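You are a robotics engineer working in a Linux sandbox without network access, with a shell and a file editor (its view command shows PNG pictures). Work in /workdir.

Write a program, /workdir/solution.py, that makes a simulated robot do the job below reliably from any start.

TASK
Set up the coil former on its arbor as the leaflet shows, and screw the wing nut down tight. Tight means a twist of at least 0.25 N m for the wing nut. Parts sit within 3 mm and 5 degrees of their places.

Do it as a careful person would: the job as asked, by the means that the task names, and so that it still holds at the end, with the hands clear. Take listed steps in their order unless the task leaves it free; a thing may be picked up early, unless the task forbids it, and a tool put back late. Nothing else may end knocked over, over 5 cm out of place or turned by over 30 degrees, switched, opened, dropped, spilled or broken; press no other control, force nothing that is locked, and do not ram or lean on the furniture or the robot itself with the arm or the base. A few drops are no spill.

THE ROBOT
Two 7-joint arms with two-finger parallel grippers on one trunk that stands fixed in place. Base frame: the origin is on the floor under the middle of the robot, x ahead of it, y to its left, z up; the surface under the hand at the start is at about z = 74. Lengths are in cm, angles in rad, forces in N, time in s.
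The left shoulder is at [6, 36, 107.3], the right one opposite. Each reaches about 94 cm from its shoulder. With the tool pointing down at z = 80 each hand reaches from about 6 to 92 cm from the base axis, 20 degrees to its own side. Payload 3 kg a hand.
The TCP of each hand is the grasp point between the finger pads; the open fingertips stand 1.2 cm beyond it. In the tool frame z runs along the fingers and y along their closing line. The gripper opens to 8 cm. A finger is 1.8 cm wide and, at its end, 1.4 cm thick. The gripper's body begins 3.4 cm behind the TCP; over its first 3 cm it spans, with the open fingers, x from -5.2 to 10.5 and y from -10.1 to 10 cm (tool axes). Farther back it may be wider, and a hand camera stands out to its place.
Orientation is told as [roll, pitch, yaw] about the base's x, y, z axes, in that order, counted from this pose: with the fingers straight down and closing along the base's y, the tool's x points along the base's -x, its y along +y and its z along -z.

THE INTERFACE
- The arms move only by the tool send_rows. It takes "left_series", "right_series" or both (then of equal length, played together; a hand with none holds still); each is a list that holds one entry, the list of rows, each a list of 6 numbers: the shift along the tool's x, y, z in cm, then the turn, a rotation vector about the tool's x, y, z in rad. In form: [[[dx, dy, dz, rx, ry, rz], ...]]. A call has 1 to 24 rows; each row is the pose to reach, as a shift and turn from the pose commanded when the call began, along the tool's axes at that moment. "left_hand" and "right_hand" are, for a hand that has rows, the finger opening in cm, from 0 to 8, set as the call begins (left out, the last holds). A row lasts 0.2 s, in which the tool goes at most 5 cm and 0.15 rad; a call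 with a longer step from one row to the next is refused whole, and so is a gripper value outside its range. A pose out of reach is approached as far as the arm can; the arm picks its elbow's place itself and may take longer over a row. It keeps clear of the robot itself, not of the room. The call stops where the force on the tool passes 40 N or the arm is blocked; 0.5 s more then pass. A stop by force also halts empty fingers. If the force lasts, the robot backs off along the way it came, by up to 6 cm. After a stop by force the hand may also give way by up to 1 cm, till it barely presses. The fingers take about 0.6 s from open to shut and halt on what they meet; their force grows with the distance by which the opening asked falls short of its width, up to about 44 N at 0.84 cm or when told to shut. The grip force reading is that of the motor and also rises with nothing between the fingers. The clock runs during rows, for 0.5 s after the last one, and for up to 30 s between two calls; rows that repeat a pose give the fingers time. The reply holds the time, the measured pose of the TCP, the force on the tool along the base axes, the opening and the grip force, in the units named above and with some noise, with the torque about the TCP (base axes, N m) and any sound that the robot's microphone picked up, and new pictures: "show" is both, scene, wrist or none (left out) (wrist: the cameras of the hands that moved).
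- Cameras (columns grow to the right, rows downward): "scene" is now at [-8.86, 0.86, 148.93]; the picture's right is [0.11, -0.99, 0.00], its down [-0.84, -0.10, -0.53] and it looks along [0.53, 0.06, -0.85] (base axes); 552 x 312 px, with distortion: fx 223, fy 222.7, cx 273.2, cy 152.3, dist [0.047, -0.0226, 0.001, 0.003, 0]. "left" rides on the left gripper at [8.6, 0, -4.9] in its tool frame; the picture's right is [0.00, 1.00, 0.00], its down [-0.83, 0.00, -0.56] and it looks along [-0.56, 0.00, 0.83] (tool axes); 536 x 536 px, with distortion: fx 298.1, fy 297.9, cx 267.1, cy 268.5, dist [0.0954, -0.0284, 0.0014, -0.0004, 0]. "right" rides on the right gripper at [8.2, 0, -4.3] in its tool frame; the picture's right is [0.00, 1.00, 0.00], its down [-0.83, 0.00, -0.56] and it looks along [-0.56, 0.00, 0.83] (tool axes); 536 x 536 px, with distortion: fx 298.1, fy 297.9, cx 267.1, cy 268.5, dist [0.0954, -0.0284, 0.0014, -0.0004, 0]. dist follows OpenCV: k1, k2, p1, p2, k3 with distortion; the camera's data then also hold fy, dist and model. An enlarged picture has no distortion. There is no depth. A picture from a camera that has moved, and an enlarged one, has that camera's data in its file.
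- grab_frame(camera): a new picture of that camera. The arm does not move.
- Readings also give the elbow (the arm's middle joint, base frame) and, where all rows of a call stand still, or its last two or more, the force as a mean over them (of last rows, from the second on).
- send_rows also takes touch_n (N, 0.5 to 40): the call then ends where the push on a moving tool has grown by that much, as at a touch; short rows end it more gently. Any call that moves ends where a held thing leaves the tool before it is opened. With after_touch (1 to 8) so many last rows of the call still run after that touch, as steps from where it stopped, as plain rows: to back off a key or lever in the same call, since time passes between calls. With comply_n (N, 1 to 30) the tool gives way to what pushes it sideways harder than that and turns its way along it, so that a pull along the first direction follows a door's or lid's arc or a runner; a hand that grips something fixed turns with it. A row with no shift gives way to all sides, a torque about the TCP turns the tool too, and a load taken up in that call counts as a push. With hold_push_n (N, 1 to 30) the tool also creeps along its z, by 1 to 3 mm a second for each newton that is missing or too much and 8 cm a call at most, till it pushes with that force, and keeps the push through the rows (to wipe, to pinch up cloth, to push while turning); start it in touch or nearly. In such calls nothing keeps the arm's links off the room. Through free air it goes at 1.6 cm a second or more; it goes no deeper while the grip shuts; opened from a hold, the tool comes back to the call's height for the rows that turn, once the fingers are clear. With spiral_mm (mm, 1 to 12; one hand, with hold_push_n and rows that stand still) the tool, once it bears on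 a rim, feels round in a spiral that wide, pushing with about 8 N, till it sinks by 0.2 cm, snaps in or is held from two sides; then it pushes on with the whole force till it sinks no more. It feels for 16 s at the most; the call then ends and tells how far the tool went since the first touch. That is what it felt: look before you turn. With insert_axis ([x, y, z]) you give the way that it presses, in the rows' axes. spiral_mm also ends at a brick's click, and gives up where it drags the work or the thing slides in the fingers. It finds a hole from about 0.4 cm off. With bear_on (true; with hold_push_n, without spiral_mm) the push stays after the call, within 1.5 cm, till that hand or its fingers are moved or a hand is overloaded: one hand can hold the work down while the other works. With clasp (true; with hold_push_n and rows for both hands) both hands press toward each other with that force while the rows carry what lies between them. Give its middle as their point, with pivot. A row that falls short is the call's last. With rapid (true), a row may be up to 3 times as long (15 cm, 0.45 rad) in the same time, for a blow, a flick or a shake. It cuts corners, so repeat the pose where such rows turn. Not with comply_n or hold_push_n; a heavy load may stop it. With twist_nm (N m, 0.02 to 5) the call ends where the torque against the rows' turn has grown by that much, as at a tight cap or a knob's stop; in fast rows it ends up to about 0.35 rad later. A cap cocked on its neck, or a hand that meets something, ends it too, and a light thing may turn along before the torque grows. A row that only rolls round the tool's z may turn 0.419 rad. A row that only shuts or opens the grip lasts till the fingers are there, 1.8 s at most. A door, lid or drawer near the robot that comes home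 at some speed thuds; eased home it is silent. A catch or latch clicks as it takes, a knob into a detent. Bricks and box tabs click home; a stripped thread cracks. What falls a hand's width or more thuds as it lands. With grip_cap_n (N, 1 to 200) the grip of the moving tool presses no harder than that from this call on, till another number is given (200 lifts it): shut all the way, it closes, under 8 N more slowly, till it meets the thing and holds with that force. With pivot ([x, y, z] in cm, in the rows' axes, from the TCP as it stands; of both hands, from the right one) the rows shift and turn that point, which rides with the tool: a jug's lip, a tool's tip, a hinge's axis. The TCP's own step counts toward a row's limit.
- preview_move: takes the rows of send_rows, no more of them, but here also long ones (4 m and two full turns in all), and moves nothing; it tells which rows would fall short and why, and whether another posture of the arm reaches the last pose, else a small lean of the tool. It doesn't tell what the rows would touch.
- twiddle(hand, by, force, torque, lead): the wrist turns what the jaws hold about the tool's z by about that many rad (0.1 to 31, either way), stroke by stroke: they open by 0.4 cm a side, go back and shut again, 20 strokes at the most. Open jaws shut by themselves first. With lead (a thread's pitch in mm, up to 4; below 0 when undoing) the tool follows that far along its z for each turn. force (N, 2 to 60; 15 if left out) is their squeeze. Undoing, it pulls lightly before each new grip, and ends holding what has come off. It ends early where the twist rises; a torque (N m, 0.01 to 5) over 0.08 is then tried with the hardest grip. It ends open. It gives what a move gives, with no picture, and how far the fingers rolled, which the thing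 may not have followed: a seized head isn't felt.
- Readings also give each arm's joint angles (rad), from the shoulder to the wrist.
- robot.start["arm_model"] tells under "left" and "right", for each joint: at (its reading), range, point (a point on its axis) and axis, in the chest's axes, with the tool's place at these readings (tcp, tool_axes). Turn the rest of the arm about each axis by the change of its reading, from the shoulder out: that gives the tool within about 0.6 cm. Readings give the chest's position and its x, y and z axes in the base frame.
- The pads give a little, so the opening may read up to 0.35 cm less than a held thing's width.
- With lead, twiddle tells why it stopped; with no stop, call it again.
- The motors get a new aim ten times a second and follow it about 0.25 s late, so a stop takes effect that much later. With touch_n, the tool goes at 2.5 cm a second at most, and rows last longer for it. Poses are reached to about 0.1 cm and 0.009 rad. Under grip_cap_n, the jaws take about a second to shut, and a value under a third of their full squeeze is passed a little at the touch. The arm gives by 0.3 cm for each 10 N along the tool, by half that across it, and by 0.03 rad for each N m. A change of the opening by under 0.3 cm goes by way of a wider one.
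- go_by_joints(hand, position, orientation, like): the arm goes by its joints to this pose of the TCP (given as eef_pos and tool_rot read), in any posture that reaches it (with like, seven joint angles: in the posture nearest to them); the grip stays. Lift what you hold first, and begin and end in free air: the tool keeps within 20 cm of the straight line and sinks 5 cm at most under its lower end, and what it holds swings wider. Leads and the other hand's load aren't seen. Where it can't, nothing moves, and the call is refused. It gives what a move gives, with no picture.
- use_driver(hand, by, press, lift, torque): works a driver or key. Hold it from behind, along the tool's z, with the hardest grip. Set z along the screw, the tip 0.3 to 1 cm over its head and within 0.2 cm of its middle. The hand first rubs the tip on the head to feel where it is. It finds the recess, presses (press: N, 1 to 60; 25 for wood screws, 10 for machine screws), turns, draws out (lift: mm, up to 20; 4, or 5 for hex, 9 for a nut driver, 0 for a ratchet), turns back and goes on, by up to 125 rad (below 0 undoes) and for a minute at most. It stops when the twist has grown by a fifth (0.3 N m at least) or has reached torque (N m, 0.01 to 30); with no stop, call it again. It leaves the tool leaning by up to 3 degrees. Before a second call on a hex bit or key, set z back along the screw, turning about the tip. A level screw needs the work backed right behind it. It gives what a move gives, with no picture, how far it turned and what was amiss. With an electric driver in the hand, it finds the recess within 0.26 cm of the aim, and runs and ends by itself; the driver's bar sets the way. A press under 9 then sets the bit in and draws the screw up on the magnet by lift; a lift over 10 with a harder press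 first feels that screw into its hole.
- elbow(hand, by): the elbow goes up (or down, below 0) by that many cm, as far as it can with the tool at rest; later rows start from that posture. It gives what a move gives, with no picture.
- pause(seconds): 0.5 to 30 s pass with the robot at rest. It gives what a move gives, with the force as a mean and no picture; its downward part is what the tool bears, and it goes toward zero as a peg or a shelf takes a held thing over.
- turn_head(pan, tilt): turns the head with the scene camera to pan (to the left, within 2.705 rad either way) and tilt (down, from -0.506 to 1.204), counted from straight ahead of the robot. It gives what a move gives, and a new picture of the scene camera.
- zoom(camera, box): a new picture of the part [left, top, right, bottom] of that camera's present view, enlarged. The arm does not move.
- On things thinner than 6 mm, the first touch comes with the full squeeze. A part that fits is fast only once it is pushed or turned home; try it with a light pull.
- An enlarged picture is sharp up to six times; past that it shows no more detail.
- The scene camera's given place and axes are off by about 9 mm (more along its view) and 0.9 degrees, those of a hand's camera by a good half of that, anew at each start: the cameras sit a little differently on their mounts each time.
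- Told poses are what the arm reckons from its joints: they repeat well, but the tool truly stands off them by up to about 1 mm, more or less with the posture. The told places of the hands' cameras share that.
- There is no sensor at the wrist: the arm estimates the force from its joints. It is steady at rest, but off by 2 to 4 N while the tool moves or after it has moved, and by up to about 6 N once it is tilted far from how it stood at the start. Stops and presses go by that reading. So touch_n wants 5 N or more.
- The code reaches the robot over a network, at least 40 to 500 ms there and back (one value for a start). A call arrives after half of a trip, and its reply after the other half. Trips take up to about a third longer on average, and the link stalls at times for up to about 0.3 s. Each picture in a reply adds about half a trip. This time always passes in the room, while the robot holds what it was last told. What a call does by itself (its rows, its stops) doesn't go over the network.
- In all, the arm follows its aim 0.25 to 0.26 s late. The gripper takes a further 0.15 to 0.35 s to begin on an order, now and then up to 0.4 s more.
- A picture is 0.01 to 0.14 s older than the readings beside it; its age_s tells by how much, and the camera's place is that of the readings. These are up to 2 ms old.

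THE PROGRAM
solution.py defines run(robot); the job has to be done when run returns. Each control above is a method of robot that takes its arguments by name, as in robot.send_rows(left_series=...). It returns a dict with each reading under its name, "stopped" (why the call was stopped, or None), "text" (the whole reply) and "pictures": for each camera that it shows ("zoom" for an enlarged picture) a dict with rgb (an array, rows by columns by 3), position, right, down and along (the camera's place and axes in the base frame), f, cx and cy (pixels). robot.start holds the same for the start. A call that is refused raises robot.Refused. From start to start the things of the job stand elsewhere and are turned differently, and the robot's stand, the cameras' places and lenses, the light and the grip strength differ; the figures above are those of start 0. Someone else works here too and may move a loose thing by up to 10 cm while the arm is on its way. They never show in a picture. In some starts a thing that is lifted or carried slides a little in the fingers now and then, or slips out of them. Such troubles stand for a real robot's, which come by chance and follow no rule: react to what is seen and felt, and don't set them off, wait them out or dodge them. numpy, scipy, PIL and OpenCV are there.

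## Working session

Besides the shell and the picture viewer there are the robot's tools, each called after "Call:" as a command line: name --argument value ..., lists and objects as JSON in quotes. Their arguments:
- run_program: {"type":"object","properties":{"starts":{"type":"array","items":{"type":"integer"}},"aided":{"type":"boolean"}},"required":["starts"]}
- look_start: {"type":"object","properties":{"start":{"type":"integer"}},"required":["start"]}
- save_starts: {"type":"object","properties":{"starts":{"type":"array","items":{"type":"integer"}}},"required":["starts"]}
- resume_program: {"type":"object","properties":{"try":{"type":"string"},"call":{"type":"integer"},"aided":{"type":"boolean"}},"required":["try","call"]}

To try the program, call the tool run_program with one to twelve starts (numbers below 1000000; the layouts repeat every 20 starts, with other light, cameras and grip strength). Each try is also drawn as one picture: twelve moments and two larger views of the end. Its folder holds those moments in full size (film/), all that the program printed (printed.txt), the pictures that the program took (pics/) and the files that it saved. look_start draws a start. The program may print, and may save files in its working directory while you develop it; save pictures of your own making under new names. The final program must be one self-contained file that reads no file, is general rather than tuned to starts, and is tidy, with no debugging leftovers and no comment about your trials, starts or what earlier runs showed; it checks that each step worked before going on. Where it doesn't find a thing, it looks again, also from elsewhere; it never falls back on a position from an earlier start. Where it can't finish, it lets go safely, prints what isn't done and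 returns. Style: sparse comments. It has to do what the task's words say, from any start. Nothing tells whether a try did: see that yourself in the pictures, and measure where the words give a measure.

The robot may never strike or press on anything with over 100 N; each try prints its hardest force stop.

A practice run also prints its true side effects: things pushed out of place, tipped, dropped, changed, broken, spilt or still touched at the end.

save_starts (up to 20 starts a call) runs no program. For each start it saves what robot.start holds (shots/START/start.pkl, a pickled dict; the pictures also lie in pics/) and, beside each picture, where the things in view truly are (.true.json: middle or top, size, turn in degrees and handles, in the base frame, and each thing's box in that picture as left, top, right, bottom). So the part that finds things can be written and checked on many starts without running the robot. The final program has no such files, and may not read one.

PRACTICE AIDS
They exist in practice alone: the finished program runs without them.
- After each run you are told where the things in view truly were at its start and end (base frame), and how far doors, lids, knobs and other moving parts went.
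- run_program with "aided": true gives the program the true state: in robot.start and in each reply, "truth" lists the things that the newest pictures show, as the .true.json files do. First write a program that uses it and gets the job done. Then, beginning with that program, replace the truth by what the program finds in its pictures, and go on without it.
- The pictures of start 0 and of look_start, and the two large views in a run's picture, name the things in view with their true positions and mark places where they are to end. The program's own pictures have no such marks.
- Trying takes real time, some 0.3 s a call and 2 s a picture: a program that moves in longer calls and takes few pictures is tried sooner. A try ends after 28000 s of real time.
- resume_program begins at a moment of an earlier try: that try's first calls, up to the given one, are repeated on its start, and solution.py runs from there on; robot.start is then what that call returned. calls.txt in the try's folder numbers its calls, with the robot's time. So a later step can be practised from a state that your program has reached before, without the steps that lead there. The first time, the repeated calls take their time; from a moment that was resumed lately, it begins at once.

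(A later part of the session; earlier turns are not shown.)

Call:
run_program --starts '[1,2,3,5,11,13,16,18]' --aided true

```text
start 1: the program ran to its end; ended at 311 s after 201 calls; force stops 0; side effects: none; picture: runs/021_start1/film.png
truly, at the start (base frame, cm): former cheek middle [43.9, 28.0, 75.9], turned -84.0 degrees; large former block middle [57.4, -7.9, 74.8], turned 113.0 degrees; former cheek middle [52.6, 29.1, 75.9], turned -82.0 degrees; small former block middle [43.2, 7.4, 74.8], turned 4.0 degrees; former cheek middle [61.3, 30.3, 75.9], turned -80.0 degrees; clamp collar middle [52.5, 3.5, 74.5], turned -82.0 degrees; wing nut middle [47.3, -5.3, 75.2], turned -150.0 degrees; coil former leaflet middle [78.3, 12.1, 87.3], turned -88.0 degrees; cheek rest middle [52.6, 29.1, 74.8], turned -82.0 degrees; scrap tray middle [58.5, 53.0, 75.2], turned -90.0 degrees; clutch spindle middle [56.0, 67.3, 79.6], turned -90.0 degrees; gear cover middle [56.0, 69.0, 79.8], turned -90.0 degrees
truly, at the end (base frame, cm): former cheek middle [43.9, 28.0, 75.9], turned -84.0 degrees; large former block middle [56.0, 14.0, 79.5], turned 90.0 degrees; former cheek middle [56.0, 14.0, 78.4], turned -89.0 degrees; small former block middle [43.2, 7.4, 74.8], turned 4.0 degrees; former cheek middle [60.8, 23.3, 74.7], turned 2.0 degrees; clamp collar middle [52.5, 3.5, 74.5], turned -82.0 degrees; wing nut middle [47.3, -5.3, 75.2], turned -150.0 degrees; gear cover middle [56.0, 69.0, 79.8], turned -90.0 degrees; scrap tray middle [58.5, 53.0, 75.2], turned -90.0 degrees
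Trouble: the cheek slipped out of the fingers.
Trouble: the large block slipped out of the fingers.
Trouble: the cheek slipped out of the fingers.
Trouble: the cheek is out of reach.
Trouble: the cheek is out of reach.
Trouble: the cheek is out of reach.
Trouble: the cheek is out of reach.
Trouble: the cheek is out of reach.
Trouble: the cheek is out of reach.
Trouble: the cheek is out of reach.
Trouble: the cheek is out of reach.
Trouble: the cheek is out of reach.
Trouble: the cheek is out of reach.
Not done: cheek, small block, cheek, collar, wing nut.

start 2: the program ran to its end; ended at 297 s after 179 calls; force stops 0; side effects: none; picture: runs/021_start2/film.png
truly, at the start (base frame, cm): former cheek middle [34.8, 9.8, 75.9], turned -94.0 degrees; large former block middle [50.6, -36.2, 74.8], turned -138.0 degrees; former cheek middle [43.6, 9.4, 75.9], turned -92.0 degrees; small former block middle [42.0, -17.3, 74.8], turned 46.0 degrees; former cheek middle [52.4, 9.1, 75.9], turned -90.0 degrees; clamp collar middle [38.5, -5.6, 74.5], turned -14.0 degrees; wing nut middle [47.2, 0.6, 75.2], turned 170.0 degrees; coil former leaflet middle [73.5, -8.3, 87.3], turned -92.0 degrees; gearbox leaflet middle [73.4, 44.0, 87.3], turned -90.0 degrees; clutch spindle middle [51.0, 42.3, 79.6], turned -90.0 degrees; gear cover middle [51.0, 44.0, 79.8], turned -90.0 degrees; stripped gear middle [51.0, 44.7, 78.6], turned -90.0 degrees; scrap tray middle [53.5, 28.0, 75.2], turned -90.0 degrees
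truly, at the end (base frame, cm): former cheek middle [34.8, 9.7, 75.9], turned -94.0 degrees; large former block middle [59.9, -13.2, 74.8], turned -136.0 degrees; former cheek middle [43.6, 9.4, 75.9], turned -92.0 degrees; small former block middle [42.0, -17.3, 74.8], turned 46.0 degrees; former cheek middle [51.0, -11.0, 78.4], turned -90.0 degrees; clamp collar middle [38.5, -5.6, 74.5], turned -14.0 degrees; wing nut middle [44.9, 1.0, 75.2], turned 170.0 degrees; gear cover middle [51.0, 44.0, 79.8], turned -90.0 degrees; clutch spindle middle [51.0, 42.3, 79.6], turned -90.0 degrees; new gear middle [52.0, 58.5, 77.0], turned -90.0 degrees; gear block middle [52.0, 58.5, 74.9], turned -90.0 degrees
Trouble: the cheek slipped out of the fingers.
Trouble: the large block slipped out of the fingers.
Trouble: the large block is out of reach.
Trouble: the large block is out of reach.
Trouble: the large block is out of reach.
Trouble: the large block is out of reach.
Trouble: the large block is out of reach.
Trouble: the large block is out of reach.
Trouble: the large block is out of reach.
Trouble: the large block is out of reach.
Trouble: the large block is out of reach.
Not done: large block, cheek, small block, cheek, collar, wing nut.

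start 3: the program ran to its end; ended at 351 s after 233 calls; force stops 0; side effects: none; picture: runs/021_start3/film.png
truly, at the start (base frame, cm): former cheek middle [33.7, 24.5, 75.9], turned -78.0 degrees; large former block middle [46.9, -11.8, 74.8], turned -77.0 degrees; former cheek middle [42.3, 26.7, 75.9], turned -76.0 degrees; small former block middle [27.4, 9.9, 74.8], turned 114.0 degrees; former cheek middle [50.8, 28.8, 75.9], turned -74.0 degrees; clamp collar middle [41.0, -1.9, 74.5], turned 91.0 degrees; wing nut middle [35.2, -6.0, 75.2], turned -91.0 degrees; coil former leaflet middle [67.5, 9.3, 87.3], turned -91.0 degrees; clutch spindle middle [46.0, 62.3, 79.6], turned -90.0 degrees; scrap tray middle [48.5, 48.0, 75.2], turned -90.0 degrees; gear cover middle [46.0, 64.0, 79.8], turned -90.0 degrees; stripped gear middle [46.0, 64.7, 78.6], turned -90.0 degrees; cheek rest middle [42.3, 26.7, 74.8], turned -76.0 degrees; gearbox leaflet middle [68.3, 64.0, 87.3], turned -90.0 degrees; new gear middle [47.0, 78.5, 77.0], turned -90.0 degrees; gear block middle [47.0, 78.5, 74.9], turned -90.0 degrees
truly, at the end (base frame, cm): former cheek middle [46.0, 9.0, 78.4], turned -90.0 degrees; large former block middle [46.0, 9.0, 79.5], turned -90.0 degrees; former cheek middle [44.6, 18.7, 74.2], turned -170.0 degrees; small former block middle [46.0, 9.0, 81.6], turned 90.0 degrees; former cheek middle [46.0, 9.0, 80.5], turned -90.0 degrees; clamp collar middle [41.0, -1.9, 74.5], turned 91.0 degrees; wing nut middle [35.2, -6.0, 75.2], turned -91.0 degrees; clutch spindle middle [46.0, 62.3, 79.6], turned -90.0 degrees; gear cover middle [46.0, 64.0, 79.8], turned -90.0 degrees; scrap tray middle [48.5, 48.0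, 75.2], turned -90.0 degrees; cheek rest middle [42.3, 26.7, 74.8], turned -76.0 degrees
Trouble: the cheek slipped out of the fingers.
Trouble: the large block slipped out of the fingers.
Trouble: the small block slipped out of the fingers.
Trouble: the cheek is out of reach.
Trouble: the cheek is out of reach.
Trouble: the cheek is out of reach.
Trouble: the cheek is out of reach.
Trouble: the cheek is out of reach.
Trouble: the cheek is out of reach.
Trouble: the cheek is out of reach.
Trouble: the cheek is out of reach.
Trouble: the cheek is out of reach.
Trouble: the cheek is out of reach.
Trouble: the cheek is out of reach.
Not done: cheek, collar, wing nut.

start 5: the program ran to its end; ended at 218 s after 127 calls; force stops 0; side effects: none; picture: runs/021_start5/film.png
truly, at the start (base frame, cm): former cheek middle [38.4, 17.7, 75.9], turned -118.0 degrees; large former block middle [35.3, -4.2, 74.8], turned 113.0 degrees; former cheek middle [46.3, 13.8, 75.9], turned -116.0 degrees; small former block middle [44.3, -9.2, 74.8], turned -143.0 degrees; former cheek middle [54.1, 9.8, 75.9], turned -114.0 degrees; clamp collar middle [42.2, -18.2, 74.5], turned 112.0 degrees; wing nut middle [55.8, -20.7, 75.2], turned 62.0 degrees; scrap tray middle [53.5, 33.0, 75.2], turned -90.0 degrees; cheek rest middle [46.3, 13.8, 74.8], turned -116.0 degrees; clutch spindle middle [51.0, 47.3, 79.6], turned -90.0 degrees; coil former leaflet middle [72.6, -3.9, 87.3], turned -92.0 degrees; gear cover middle [51.0, 49.0, 79.8], turned -90.0 degrees; gearbox leaflet middle [73.4, 49.0, 87.3], turned -90.0 degrees
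truly, at the end (base frame, cm): former cheek middle [38.4, 17.7, 75.9], turned -119.0 degrees; large former block middle [44.7, -5.3, 76.0], turned 96.0 degrees; former cheek middle [46.3, 13.8, 75.9], turned -117.0 degrees; small former block middle [44.2, -9.2, 74.8], turned -143.0 degrees; former cheek middle [51.0, -6.0, 78.4], turned -90.0 degrees; clamp collar middle [42.2, -18.2, 74.5], turned 112.0 degrees; wing nut middle [55.8, -20.7, 75.2], turned 62.0 degrees; gear cover middle [51.0, 49.0, 79.8], turned -90.0 degrees; clutch spindle middle [51.0, 47.3, 79.6], turned -90.0 degrees; new gear middle [52.0, 63.5, 77.0], turned -90.0 degrees; gear block middle [52.0, 63.5, 74.9], turned -90.0 degrees; scrap tray middle [53.5, 33.0, 75.2], turned -90.0 degrees
Trouble: the cheek slipped out of the fingers.
Trouble: the large block slipped out of the fingers.
Trouble: the large block is out of reach.
Trouble: the large block is out of reach.
Trouble: the large block is out of reach.
Trouble: the large block is out of reach.
Trouble: the large block is out of reach.
Trouble: the large block is out of reach.
Trouble: the large block is out of reach.
Trouble: the large block is out of reach.
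Trouble: the large block is out of reach.
Trouble: the large block is out of reach.
Not done: large block, cheek, small block, cheek, collar, wing nut.

start 11: the program ran to its end; ended at 201 s after 128 calls; force stops 0; side effects: none; picture: runs/021_start11/film.png
truly, at the start (base frame, cm): former cheek middle [38.0, 14.1, 75.9], turned -89.0 degrees; large former block middle [44.1, -23.9, 74.8], turned 169.0 degrees; former cheek middle [46.8, 14.5, 75.9], turned -87.0 degrees; small former block middle [58.1, -22.1, 74.8], turned -145.0 degrees; former cheek middle [55.6, 14.9, 75.9], turned -85.0 degrees; clamp collar middle [46.1, 1.0, 74.5], turned 11.0 degrees; wing nut middle [48.3, -11.5, 75.2], turned 23.0 degrees; coil former leaflet middle [78.9, 0.6, 87.3], turned -91.0 degrees; cheek rest middle [46.8, 14.5, 74.8], turned -87.0 degrees; scrap tray middle [58.5, 38.0, 75.2], turned -90.0 degrees; clutch spindle middle [56.0, 52.3, 79.6], turned -90.0 degrees
truly, at the end (base frame, cm): former cheek middle [38.1, 14.0, 75.9], turned -90.0 degrees; large former block middle [51.9, -11.4, 76.0], turned -145.0 degrees; former cheek middle [46.9, 14.5, 75.9], turned -87.0 degrees; small former block middle [58.1, -22.1, 74.8], turned -145.0 degrees; former cheek middle [56.0, -1.0, 78.4], turned -90.0 degrees; clamp collar middle [46.1, 1.0, 74.5], turned 11.0 degrees; wing nut middle [48.3, -11.5, 75.2], turned 24.0 degrees
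Trouble: the cheek slipped out of the fingers.
Trouble: the large block slipped out of the fingers.
Trouble: the large block is out of reach.
Trouble: the large block is out of reach.
Trouble: the large block is out of reach.
Trouble: the large block is out of reach.
Trouble: the large block is out of reach.
Trouble: the large block is out of reach.
Trouble: the large block is out of reach.
Trouble: the large block is out of reach.
Trouble: the large block is out of reach.
Trouble: the large block is out of reach.
Not done: large block, cheek, small block, cheek, collar, wing nut.

start 13: the program ran to its end; ended at 947 s after 556 calls; force stops 0; side effects: none; picture: runs/021_start13/film.png
truly, at the start (base frame, cm): former cheek middle [54.3, 21.6, 75.9], turned -110.0 degrees; large former block middle [75.9, -19.8, 74.8], turned -116.0 degrees; former cheek middle [62.6, 18.9, 75.9], turned -108.0 degrees; small former block middle [57.4, -5.5, 74.8], turned -134.0 degrees; former cheek middle [71.0, 16.1, 75.9], turned -106.0 degrees; clamp collar middle [60.3, -13.8, 74.5], turned 106.0 degrees; wing nut middle [64.3, -25.1, 75.2], turned -22.0 degrees; clutch spindle middle [71.0, 52.3, 79.6], turned -90.0 degrees; gear cover middle [71.0, 54.0, 79.8], turned -90.0 degrees; stripped gear middle [71.0, 54.7, 78.6], turned -90.0 degrees; scrap tray middle [73.5, 38.0, 75.2], turned -90.0 degrees; cheek rest middle [62.6, 18.9, 74.8], turned -108.0 degrees
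truly, at the end (base frame, cm): former cheek middle [71.0, -1.0, 82.6], turned -90.0 degrees; large former block middle [71.0, -1.0, 79.5], turned -90.0 degrees; former cheek middle [71.0, -1.0, 80.5], turned -90.0 degrees; small former block middle [71.0, -1.0, 81.6], turned -90.0 degrees; former cheek middle [71.0, -1.0, 78.4], turned -90.0 degrees; clamp collar middle [71.0, -1.0, 83.4], turned 103.0 degrees; wing nut middle [71.0, -1.0, 85.1], turned -32.0 degrees
Trouble: the cheek slipped out of the fingers.
Trouble: the large block slipped out of the fingers.
Trouble: the small block slipped out of the fingers.
Trouble: the small block slipped out of the fingers.
Trouble: the cheek slipped out of the fingers.
Trouble: the collar slipped out of the fingers.
Trouble: the collar slipped out of the fingers.
Trouble: the wing nut slipped out of the fingers.
The wing nut took a twist of 0.02 N m.
The wing nut took a twist of 0.64 N m.
Done: the former is built and the wing nut is tight.

start 16: the program ran to its end; ended at 501 s after 312 calls; force stops 0; side effects: none; picture: runs/021_start16/film.png
truly, at the start (base frame, cm): former cheek middle [34.4, 18.9, 75.9], turned -95.0 degrees; large former block middle [47.1, -20.7, 74.8], turned 60.0 degrees; former cheek middle [43.2, 18.4, 75.9], turned -93.0 degrees; small former block middle [58.9, -1.6, 74.8], turned 91.0 degrees; former cheek middle [52.0, 17.9, 75.9], turned -91.0 degrees; clamp collar middle [39.8, -5.0, 74.5], turned 104.0 degrees; wing nut middle [37.3, -21.1, 75.2], turned -178.0 degrees; coil former leaflet middle [72.1, -3.0, 87.3], turned -91.0 degrees; cheek rest middle [43.2, 18.4, 74.8], turned -93.0 degrees; scrap tray middle [53.5, 38.0, 75.2], turned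 -90.0 degrees; clutch spindle middle [51.0, 52.3, 79.6], turned -90.0 degrees; gear cover middle [51.0, 54.0, 79.8], turned -90.0 degrees
truly, at the end (base frame, cm): former cheek middle [34.4, 18.9, 75.9], turned -95.0 degrees; large former block middle [47.1, -20.7, 74.8], turned 60.0 degrees; former cheek middle [43.2, 18.4, 75.9], turned -93.0 degrees; small former block middle [59.1, 2.8, 74.8], turned 90.0 degrees; former cheek middle [52.0, 17.9, 75.9], turned -91.0 degrees; clamp collar middle [39.8, -5.0, 74.5], turned 104.0 degrees; wing nut middle [37.3, -21.1, 75.2], turned -178.0 degrees; gear cover middle [51.0, 54.0, 79.8], turned -90.0 degrees; scrap tray middle [53.5, 38.0, 75.2], turned -90.0 degrees; new gear middle [52.0, 68.5, 77.0], turned -90.0 degrees; gear block middle [52.0, 68.5, 74.9], turned -90.0 degrees
Not done: cheek, large block, cheek, small block, cheek, collar, wing nut.

start 18: the program ran to its end; ended at 867 s after 541 calls; force stops 0; side effects: none; picture: runs/021_start18/film.png
truly, at the start (base frame, cm): former cheek middle [62.7, 17.2, 75.9], turned -132.0 degrees; large former block middle [52.5, 8.8, 74.8], turned -45.0 degrees; former cheek middle [69.4, 11.5, 75.9], turned -130.0 degrees; small former block middle [39.0, -4.5, 74.8], turned 116.0 degrees; former cheek middle [76.2, 5.9, 75.9], turned -128.0 degrees; clamp collar middle [60.1, -14.6, 74.5], turned 53.0 degrees; wing nut middle [47.5, -12.2, 75.2], turned 110.0 degrees; coil former leaflet middle [79.2, -15.6, 87.3], turned -134.0 degrees; cheek rest middle [69.4, 11.5, 74.8], turned -130.0 degrees
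truly, at the end (base frame, cm): former cheek middle [63.6, -1.5, 82.6], turned -135.0 degrees; former cheek middle [63.6, -1.4, 78.4], turned -135.0 degrees; former cheek middle [63.6, -1.5, 80.5], turned -135.0 degrees; clamp collar middle [63.7, -1.4, 83.4], turned 52.0 degrees; wing nut middle [63.6, -1.4, 85.1], turned 25.0 degrees
Trouble: the cheek slipped out of the fingers.
Trouble: the large block slipped out of the fingers.
Trouble: the large block does not sit in the fingers as it should.
Trouble: the cheek slipped out of the fingers.
Trouble: the collar slipped out of the fingers.
Trouble: the wing nut slipped out of the fingers.
The wing nut took a twist of 0.89 N m.
Done: the former is built and the wing nut is tight.
```

```bash
cd /workdir; sort -k2 -n /tmp/mem.log | tail -1; sort -k3 -n /tmp/mem.log | tail -1; for s in 1 2 3 5 11 13 16 18; do python3 dev/tr.py runs/021_start$s | grep -v 'out of reach' | sed 's/sup \[\([0-9.]*\)[^]]*\]/sup \1/' | uniq | head -24; done
```

```text
02:07:54 1320 1.25
02:08:14 1273 1.63
== runs/021_start1
#58 TESTDROP cheek [-10.72 -2.41 13.05] yaw -3.05 tilt 3.14
#79 f026_cheek True sup 0.79 [-12.78 -2.9 1.76] yaw 0.12 tilt 0.00 err [-0.01 -0.07 0.02] yaw -0.4 tt 0
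#107 TESTDROP large block [ 4.86 0.36 14.03] yaw -3.05 tilt 3.14
#112  preview left hand would fall short: row 4 (row 4: joint 7 at its end (1 is at the shoulder); short by 0.3 cm and 0.279 rad; another posture of the arm reaches the last p
#129 f039_large True sup 0.88 [8.1 0.61 2.72] yaw 0.20 tilt 0.65 err [ 0.02 -0.03 -0.04] yaw -0.3 tt 38
#137 lay_down (built 1 wall 249)
#152 f041_large True sup 0.8 [ 15. -15.02 0.05] yaw 0.16 tilt 0.00 err [-0.02 -0.05 -0.04] yaw 0.3 tt 0
#179 TESTDROP cheek [-2.32 0.7 12.99] yaw -3.11 tilt 3.14
#184  preview left hand would fall short: row 4 (row 4: joint 7 at its end (1 is at the shoulder); short by 0.2 cm and 0.122 rad; another posture of the arm reaches the last p
#198 f054_cheek True sup 0.72 [-9.35 4.76 0.53] yaw -1.54 tilt 0.14 err [-0.05 -0.03 -0.02] yaw -0.3 tt 171
#198 nudge cheek (built 2 wall 372)
#198 nudge cheek (built 2 wall 374)
#198 nudge cheek (built 2 wall 377)
#198 nudge cheek (built 2 wall 379)
#198 nudge cheek (built 2 wall 381)
#198 nudge cheek (built 2 wall 383)
#198 nudge cheek (built 2 wall 385)
#198 nudge cheek (built 2 wall 387)
#198 nudge cheek (built 2 wall 389)
#198 nudge cheek (built 2 wall 391)
#201 Not done: cheek, small block, cheek, collar, wing nut.
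#201 cpu 58.298977685 wall 411.3924810886383
== runs/021_start2
#53 lay_down (built 0 wall 99)
#68 f019_wing True sup 0.78 [-11.99 -6.05 0.1 ] yaw -1.74 tilt 0.01 err [-0.07 -0.04 0.1 ] yaw 0.3 tt 0
#79 TESTDROP cheek [-12.62 0.86 13.04] yaw -0.00 tilt 3.14
#84  preview right hand would fall short: row 3 (row 3: joint 7 at its end (1 is at the shoulder); short by 1.2 cm and 0.925 rad; another posture of the arm reaches the last 
#84  preview right hand would fall short: row 4 (row 4: joint 7 at its end (1 is at the shoulder); short by 0.3 cm and 0.314 rad; another posture of the arm reaches the last 
#101 f029_cheek True sup 0.75 [-12.27 0.9 1.04] yaw -0.01 tilt 0.17 err [-0.13 -0.02 0.09] yaw -0.3 tt 10
#131 TESTDROP large block [ 2.55 -0.04 14.1 ] yaw -0.09 tilt 3.14
#136  preview right hand would fall short: row 3 (row 3: joint 7 at its end (1 is at the shoulder); short by 0.3 cm and 0.192 rad; another posture of the arm reaches the last 
#151 f041_large True sup 0.81 [6.28 4.69 0.66] yaw 2.55 tilt 0.31 err [-0.12 -0.07 0.01] yaw 0.2 tt 18
#151 nudge large block (built 1 wall 288)
#161  preview right hand would fall short: row 3 (row 3: joint 7 at its end (1 is at the shoulder); short by 0.5 cm and 0.349 rad; another posture of the arm reaches the last 
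#176 f048_large True sup 0.86 [2.19 8.93 1.66] yaw 2.33 tilt 3.14 err [-0.09 -0.04 0.05] yaw -0.6 tt 0
#176 nudge large block (built 1 wall 338)
#176 nudge large block (built 1 wall 339)
#176 nudge large block (built 1 wall 341)
#176 nudge large block (built 1 wall 342)
#176 nudge large block (built 1 wall 344)
#176 nudge large block (built 1 wall 345)
#176 nudge large block (built 1 wall 346)
#176 nudge large block (built 1 wall 348)
#176 nudge large block (built 1 wall 349)
#179 Not done: large block, cheek, small block, cheek, collar, wing nut.
#179 cpu 49.871298686 wall 367.12468242645264
== runs/021_start3
#4  preview right hand would fall short: row 3 (row 3: joint 7 at its end (1 is at the shoulder); short by 1.2 cm and 0.96 rad; another posture of the arm reaches the last p
#57 TESTDROP cheek [-2.26 -0.39 13.05] yaw 0.03 tilt 3.13
#62  preview right hand would fall short: row 3 (row 3: joint 7 at its end (1 is at the shoulder); short by 1.4 cm and 1.1 rad; another posture of the arm reaches the last po
#62  preview right hand would fall short: row 4 (row 4: joint 7 at its end (1 is at the shoulder); short by 0.5 cm and 0.506 rad; another posture of the arm reaches the last 
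#79 f026_cheek True sup 0.71 [-9.71 -1.42 0.57] yaw -1.39 tilt 3.14 err [0.11 0.09 0.05] yaw 0.4 tt 0
#107 TESTDROP large block [11.58 0.57 11.39] yaw 0.13 tilt 3.14
#126 f039_large True sup 0.83 [11.42 0.58 0.05] yaw 0.13 tilt 0.00 err [ 0.11 0.06 -0.02] yaw 0.6 tt 0
  #173 r n4  -> [-0.36 -7.06 13.88] [0.005, 0.004, 1.728] F[-0.6, -1.4, -0.6] Mz -0.02 w4.27 g0.0  ['heard: thud']
#173 TESTDROP small block [-0.37 -6.92 13.86] yaw 0.16 tilt 3.14
#190 f054_small True sup 0.87 [-0.4 -9.26 0.09] yaw -2.94 tilt 0.00 err [0.18 0.08 0.03] yaw -0.4 tt 0
#199 lay_down (built 3 wall 368)
#213 f057_small True sup 0.86 [ -0.09 -12.02 0.09] yaw -2.94 tilt 0.00 err [0.11 0.06 0.03] yaw -0.4 tt 0
#230 nudge cheek (built 4 wall 438)
#230 nudge cheek (built 4 wall 441)
#230 nudge cheek (built 4 wall 444)
#230 nudge cheek (built 4 wall 447)
#230 nudge cheek (built 4 wall 449)
#230 nudge cheek (built 4 wall 452)
#230 nudge cheek (built 4 wall 455)
#230 nudge cheek (built 4 wall 458)
#230 nudge cheek (built 4 wall 461)
#230 nudge cheek (built 4 wall 464)
#230 nudge cheek (built 4 wall 467)
== runs/021_start5
#57 TESTDROP cheek [-11.31 2.29 11.1 ] yaw -0.30 tilt 3.14
#62  preview right hand would fall short: row 4 (row 4: joint 7 at its end (1 is at the shoulder); short by 0.8 cm and 0.663 rad; another posture of the arm reaches the last 
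#78 f026_cheek True sup 0.72 [-13.63 2.77 1.72] yaw -0.35 tilt 0.00 err [0.19 0.09 0.01] yaw 0.4 tt 0
  #105 r n4  -> [-0.21 -2.42 14.  ] [0.002, 0.005, 1.632] F[-1.2, 0.6, 0.7] Mz 0.06 w5.25 g0.0  ['heard: thud']
#105 TESTDROP large block [-0.2 -2.26 14.08] yaw 0.06 tilt 3.14
#124 f039_large True sup 0.77 [-0.57 -6.21 1.25] yaw 0.11 tilt 0.28 err [ 0.15 0.1 -0.04] yaw 0.2 tt 16
#124 nudge large block (built 1 wall 237)
#124 nudge large block (built 1 wall 240)
#124 nudge large block (built 1 wall 242)
#124 nudge large block (built 1 wall 244)
#124 nudge large block (built 1 wall 247)
#124 nudge large block (built 1 wall 253)
#124 nudge large block (built 1 wall 258)
#124 nudge large block (built 1 wall 260)
#124 nudge large block (built 1 wall 262)
#124 nudge large block (built 1 wall 264)
#127 Not done: large block, cheek, small block, cheek, collar, wing nut.
#127 cpu 48.154770464 wall 287.5857644081116
== runs/021_start11
  #55 r n8  -> [-9.11 -0.3  13.06]  row 8 : the held thing left the tool
#59  preview right hand would fall short: row 3 (row 3: joint 7 at its end (1 is at the shoulder); short by 1.8 cm and 1.222 rad; another posture of the arm reaches the last 
#59  preview right hand would fall short: row 4 (row 4: the arm is stretched; short by 4.5 cm and 3.63 rad; another posture of the arm reaches the last pose)
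#76 f026_cheek True sup 0.69 [-13.54 0.06 1.8 ] yaw 0.05 tilt 0.01 err [ 0.12 -0.07 0.07] yaw 0.2 tt 0
#105 TESTDROP large block [ 9.88 -5.25 9.35] yaw 2.38 tilt 3.13
#110  preview left hand would fall short: row 3 (row 3: joint 7 at its end (1 is at the shoulder); short by 1.1 cm and 0.873 rad; another posture of the arm reaches the last p
#125 f039_large True sup 0.77 [ 9.93 -4.46 1.49] yaw -0.96 tilt 0.86 err [ 0.05 0.03 -0.04] yaw -0.2 tt 50
#125 nudge large block (built 1 wall 230)
#125 nudge large block (built 1 wall 232)
#125 nudge large block (built 1 wall 234)
#125 nudge large block (built 1 wall 236)
#125 nudge large block (built 1 wall 238)
#125 nudge large block (built 1 wall 240)
#125 nudge large block (built 1 wall 242)
#125 nudge large block (built 1 wall 243)
#125 nudge large block (built 1 wall 245)
#125 nudge large block (built 1 wall 249)
#128 Not done: large block, cheek, small block, cheek, collar, wing nut.
#128 cpu 42.588683323 wall 273.6686854362488
== runs/021_start13
#63 TESTDROP cheek [-12.26 -0.04 13.03] yaw 2.94 tilt 3.14
#82 f027_cheek True sup 0.76 [-12.07 0.11 1.45] yaw -0.20 tilt 0.25 err [ 0.06 -0.02 -0.04] yaw -0.2 tt 14
#110 TESTDROP large block [12.78 2.87 7.42] yaw -0.29 tilt 3.14
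#115  preview right hand would fall short: row 3 (row 3: the arm is stretched; short by 5.1 cm and 3.752 rad; another posture of the arm reaches the last pose)
#128 f037_large True sup 0.83 [11.88 3.21 1.69] yaw 2.82 tilt 3.14 err [-0.02 -0.18 0.1 ] yaw -0.2 tt 0
  #178 l n4  -> [ 0.67 -2.03 13.94] [0.002, 0.0, -1.681] F[-1.7, 1.5, 2.6] Mz -0.11 w4.25 g0.1  ['heard: thud']
#178 TESTDROP small block [ 0.68 -1.98 13.92] yaw 3.03 tilt 3.14
#194 f052_small True sup 0.86 [ 1.89 -6.86 0.11] yaw 2.88 tilt 0.01 err [ 0.03 -0.02 -0.02] yaw 0.3 tt 180
#203 lay_down (built 3 wall 396)
#217 f055_small True sup 0.88 [ 3.01 -12.12 0.12] yaw 2.88 tilt 0.01 err [-0.02 0.04 -0.01] yaw 0.1 tt 180
  #228 l n13  -> [ 2.66 -9.75 13.74]  row 9 : the held thing left the tool
#243 f061_small True sup 0.87 [ 7.97 -13.14 0.07] yaw -0.05 tilt 0.01 err [ 0.07 -0.01 -0.06] yaw 0.3 tt 180
#270 TESTDROP cheek [-6.17 -4.59 13.06] yaw 3.04 tilt 3.14
#285 f070_cheek True sup 0.72 [-9.88 -7.76 0.53] yaw -0.14 tilt 0.08 err [ 0.02 0.01 -0.05] yaw -0.1 tt 5
#311 TESTDROP collar [ 5.42 -4.63 13.67] yaw -1.58 tilt 3.14
#327 f077_collar True sup 0.77 [ 7.14 -6.1 0.07] yaw 0.28 tilt 0.01 err [-0.03 -0.04 0.08] yaw 0.0 tt 0
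  #337 r n12  -> [ 5.19 -6.18 12.14]  row 7 : the held thing left the tool
#351 f082_collar True sup 0.81 [ 6.27 -7.6 0.07] yaw 1.45 tilt 0.00 err [-0.04 -0.07 0.08] yaw 67.3 tt 0
#378 TESTDROP wing nut [ 9.69 -2.63 9.06] yaw 1.32 tilt 3.14
#393 f090_wing True sup 0.81 [12.56 -3.42 0.08] yaw 1.19 tilt 0.01 err [-0.07 -0.07 0.09] yaw 0.3 tt 0
#402 lay_down (built 6 wall 797)
#416 f093_wing True sup 0.76 [12.1 -5.95 0.08] yaw 1.20 tilt 0.02 err [ 0. -0.09 0.09] yaw 0.7 tt 0
#535 The wing nut took a twist of 0.02 N m.
== runs/021_start16
#37 nudge small block (built 0 wall 84)
#69 f024_small True sup 0.86 [-3.32 7.94 0.08] yaw 0.01 tilt 0.00 err [-0.09 -0.11 0.07] yaw -0.3 tt 0
#69 nudge small block (built 0 wall 127)
#95 f032_small True sup 0.83 [2.43 7.87 0.06] yaw 3.14 tilt 0.01 err [-0.15 -0.07 0.06] yaw -0.2 tt 0
#95 nudge small block (built 0 wall 177)
#120 f040_small True sup 0.86 [-3.48 7.91 0.09] yaw 0.02 tilt 0.01 err [-0.12 -0.05 0.08] yaw -0.0 tt 0
#120 nudge small block (built 0 wall 232)
#146 f048_small True sup 0.86 [2.29 7.94 0.06] yaw -3.13 tilt 0.01 err [-0.08 -0.02 0.06] yaw 0.5 tt 0
#146 nudge small block (built 0 wall 284)
#172 f056_small True sup 0.86 [-3.59 7.96 0.06] yaw -0.00 tilt 0.00 err [-0.07 -0.04 0.05] yaw -0.1 tt 0
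#172 nudge small block (built 0 wall 334)
#183  preview right hand would fall short: row 4 (row 4: joint 7 at its end (1 is at the shoulder); short by 0.3 cm and 0.332 rad; another posture of the arm reaches the last 
#199 f064_small True sup 0.84 [2.26 8.05 0.12] yaw 0.01 tilt 0.00 err [-0.07 -0.09 0.12] yaw 0.4 tt 0
#199 nudge small block (built 0 wall 387)
#224 f072_small True sup 0.84 [-3.64 8.05 0.09] yaw 0.01 tilt 0.00 err [-0.08 -0.09 0.08] yaw 0.5 tt 0
#224 nudge small block (built 0 wall 434)
#250 f080_small True sup 0.89 [2.15 8.16 0.11] yaw 3.12 tilt 0.00 err [-0.16 -0.08 0.1 ] yaw -0.0 tt 0
#250 nudge small block (built 0 wall 483)
#260  preview right hand would fall short: row 4 (row 4: joint 7 at its end (1 is at the shoulder); short by 0.7 cm and 0.593 rad; another posture of the arm reaches the last 
#276 f088_small True sup 0.9 [-3.75 8.17 0.09] yaw 0.01 tilt 0.00 err [-0.17 -0.08 0.08] yaw -0.4 tt 0
#276 nudge small block (built 0 wall 532)
#301 f096_small True sup 0.83 [2.12 8.19 0.07] yaw 3.14 tilt 0.01 err [-0.13 -0.05 0.06] yaw -0.1 tt 0
#301 nudge small block (built 0 wall 577)
== runs/021_start18
#57 TESTDROP cheek [-11.03 -4.3 10.71] yaw -3.07 tilt 3.14
#77 f026_cheek True sup 0.72 [-11.07 -4.31 1.77] yaw 0.08 tilt 0.00 err [-0.02 -0. 0.05] yaw -0.5 tt 0
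#104 TESTDROP large block [ 0.5 -10.46 3.59] yaw -2.06 tilt 3.14
#123 f039_large True sup 0.76 [ 0.65 -12.48 0.04] yaw 1.39 tilt 0.00 err [ 0.02 -0.08 -0.03] yaw -0.6 tt 0
#133 Trouble: the large block does not sit in the fingers as it should.
#135 lay_down (built 1 wall 258)
#140  preview left hand would fall short: row 3 (row 3: joint 7 at its end (1 is at the shoulder); short by 0.1 cm and 0.227 rad; another posture of the arm reaches the last p
#150 f044_large True sup 0.69 [ 3.04 -11.96 0.05] yaw -0.01 tilt 0.01 err [-0.01 -0.03 -0.03] yaw -0.5 tt 0
#167  preview left hand would fall short: row 3, 4 (row 3: joint 7 at its end (1 is at the shoulder); short by 0.8 cm and 0.855 rad; another posture of the arm reaches the las
  #212 l n4  -> [-6.24 -6.96 12.96] [-0.009, -0.004, -2.332] F[0.6, -0.4, 1.1] Mz -0.12 w6.86 g0.2  ['heard: thud']
#212 TESTDROP cheek [-6.24 -6.98 13. ] yaw -3.11 tilt 3.13
#228 f063_cheek True sup 0.72 [-7.74 -8.68 1.38] yaw 0.04 tilt 0.23 err [ 0. -0. 0.05] yaw -0.1 tt 14
#236 lay_down (built 4 wall 464)
#250 f065_cheek True sup 0.72 [ 3.1 -14.92 0.05] yaw 0.83 tilt 0.01 err [ 0.06 -0.07 0.03] yaw -0.5 tt 0
#277 TESTDROP collar [ 8.46 4.86 11.12] yaw -1.83 tilt 3.14
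#282  preview left hand would fall short: row 4 (row 4: joint 7 at its end (1 is at the shoulder); short by 0.2 cm and 0.105 rad; another posture of the arm reaches the last p
#293 f074_collar False sup 0.24 [ 33.27 -12.11 2.18] yaw -1.62 tilt 1.60 err [-28.92 -4.27 1.59] yaw 79.9 tt 0
#302 f075_collar False sup 0.2 [ -0.29 -32.34 2.08] yaw 2.75 tilt 1.40 err [-19.45 32.96 1.59] yaw -29.8 tt 0
#308  preview right hand would fall short: row 3, 4 (row 3: the arm would meet the robot's body; short by 3.1 cm and 0.925 rad; another posture of the arm reaches the last pos
#317 f077_collar False sup 0.16 [ 19.15 -37.53 3.8 ] yaw 0.80 tilt 2.11 err [-37.71 23.08 3.02] yaw 39.3 tt 0
#328 f078_collar False sup 0.25 [ 34.12 -19.87 2.09] yaw 2.51 tilt 2.00 err [-35.62 0.6 1.31] yaw -43.1 tt 0
#340 f080_collar False sup 0.28 [ -5.48 -34.22 5.14] yaw 2.78 tilt 1.47 err [-17.09 37.95 4.62] yaw -27.8 tt 0
#350 f081_collar False sup 0.26 [ -2.27 -32.36 4.15] yaw -0.21 tilt 1.38 err [-18.02 34.4 3.68] yaw -19.1 tt 0
```

```bash
cd /workdir && ls && wc -l src/*.py && cat mk.sh && cat dev/drop.py && ls runs | tail -20
```

```text
dev
mk.sh
pics
runs
shots
solution.py
src
src_v3
start0
  241 src/a_shapes.py
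  374 src/b_vision.py
  198 src/c_arm.py
  350 src/d_job.py
  355 src/e_job.py
 1518 total
#!/bin/bash
cd /workdir
cat src/[a-e]_*.py > dev/lib.py
if [ "$1" = final ]; then cp dev/lib.py solution.py; else cat dev/lib.py dev/hook.py $1 > solution.py; fi
python3 -c "import ast;ast.parse(open('solution.py').read())"
_DROP = 0.8
013_start4
013_start7
014_start4
015_start4
016_start11
016_start7
017_start7
018_start7
019_start7
020_start0
020_start7
020_start9
021_start1
021_start11
021_start13
021_start16
021_start18
021_start2
021_start3
021_start5
```

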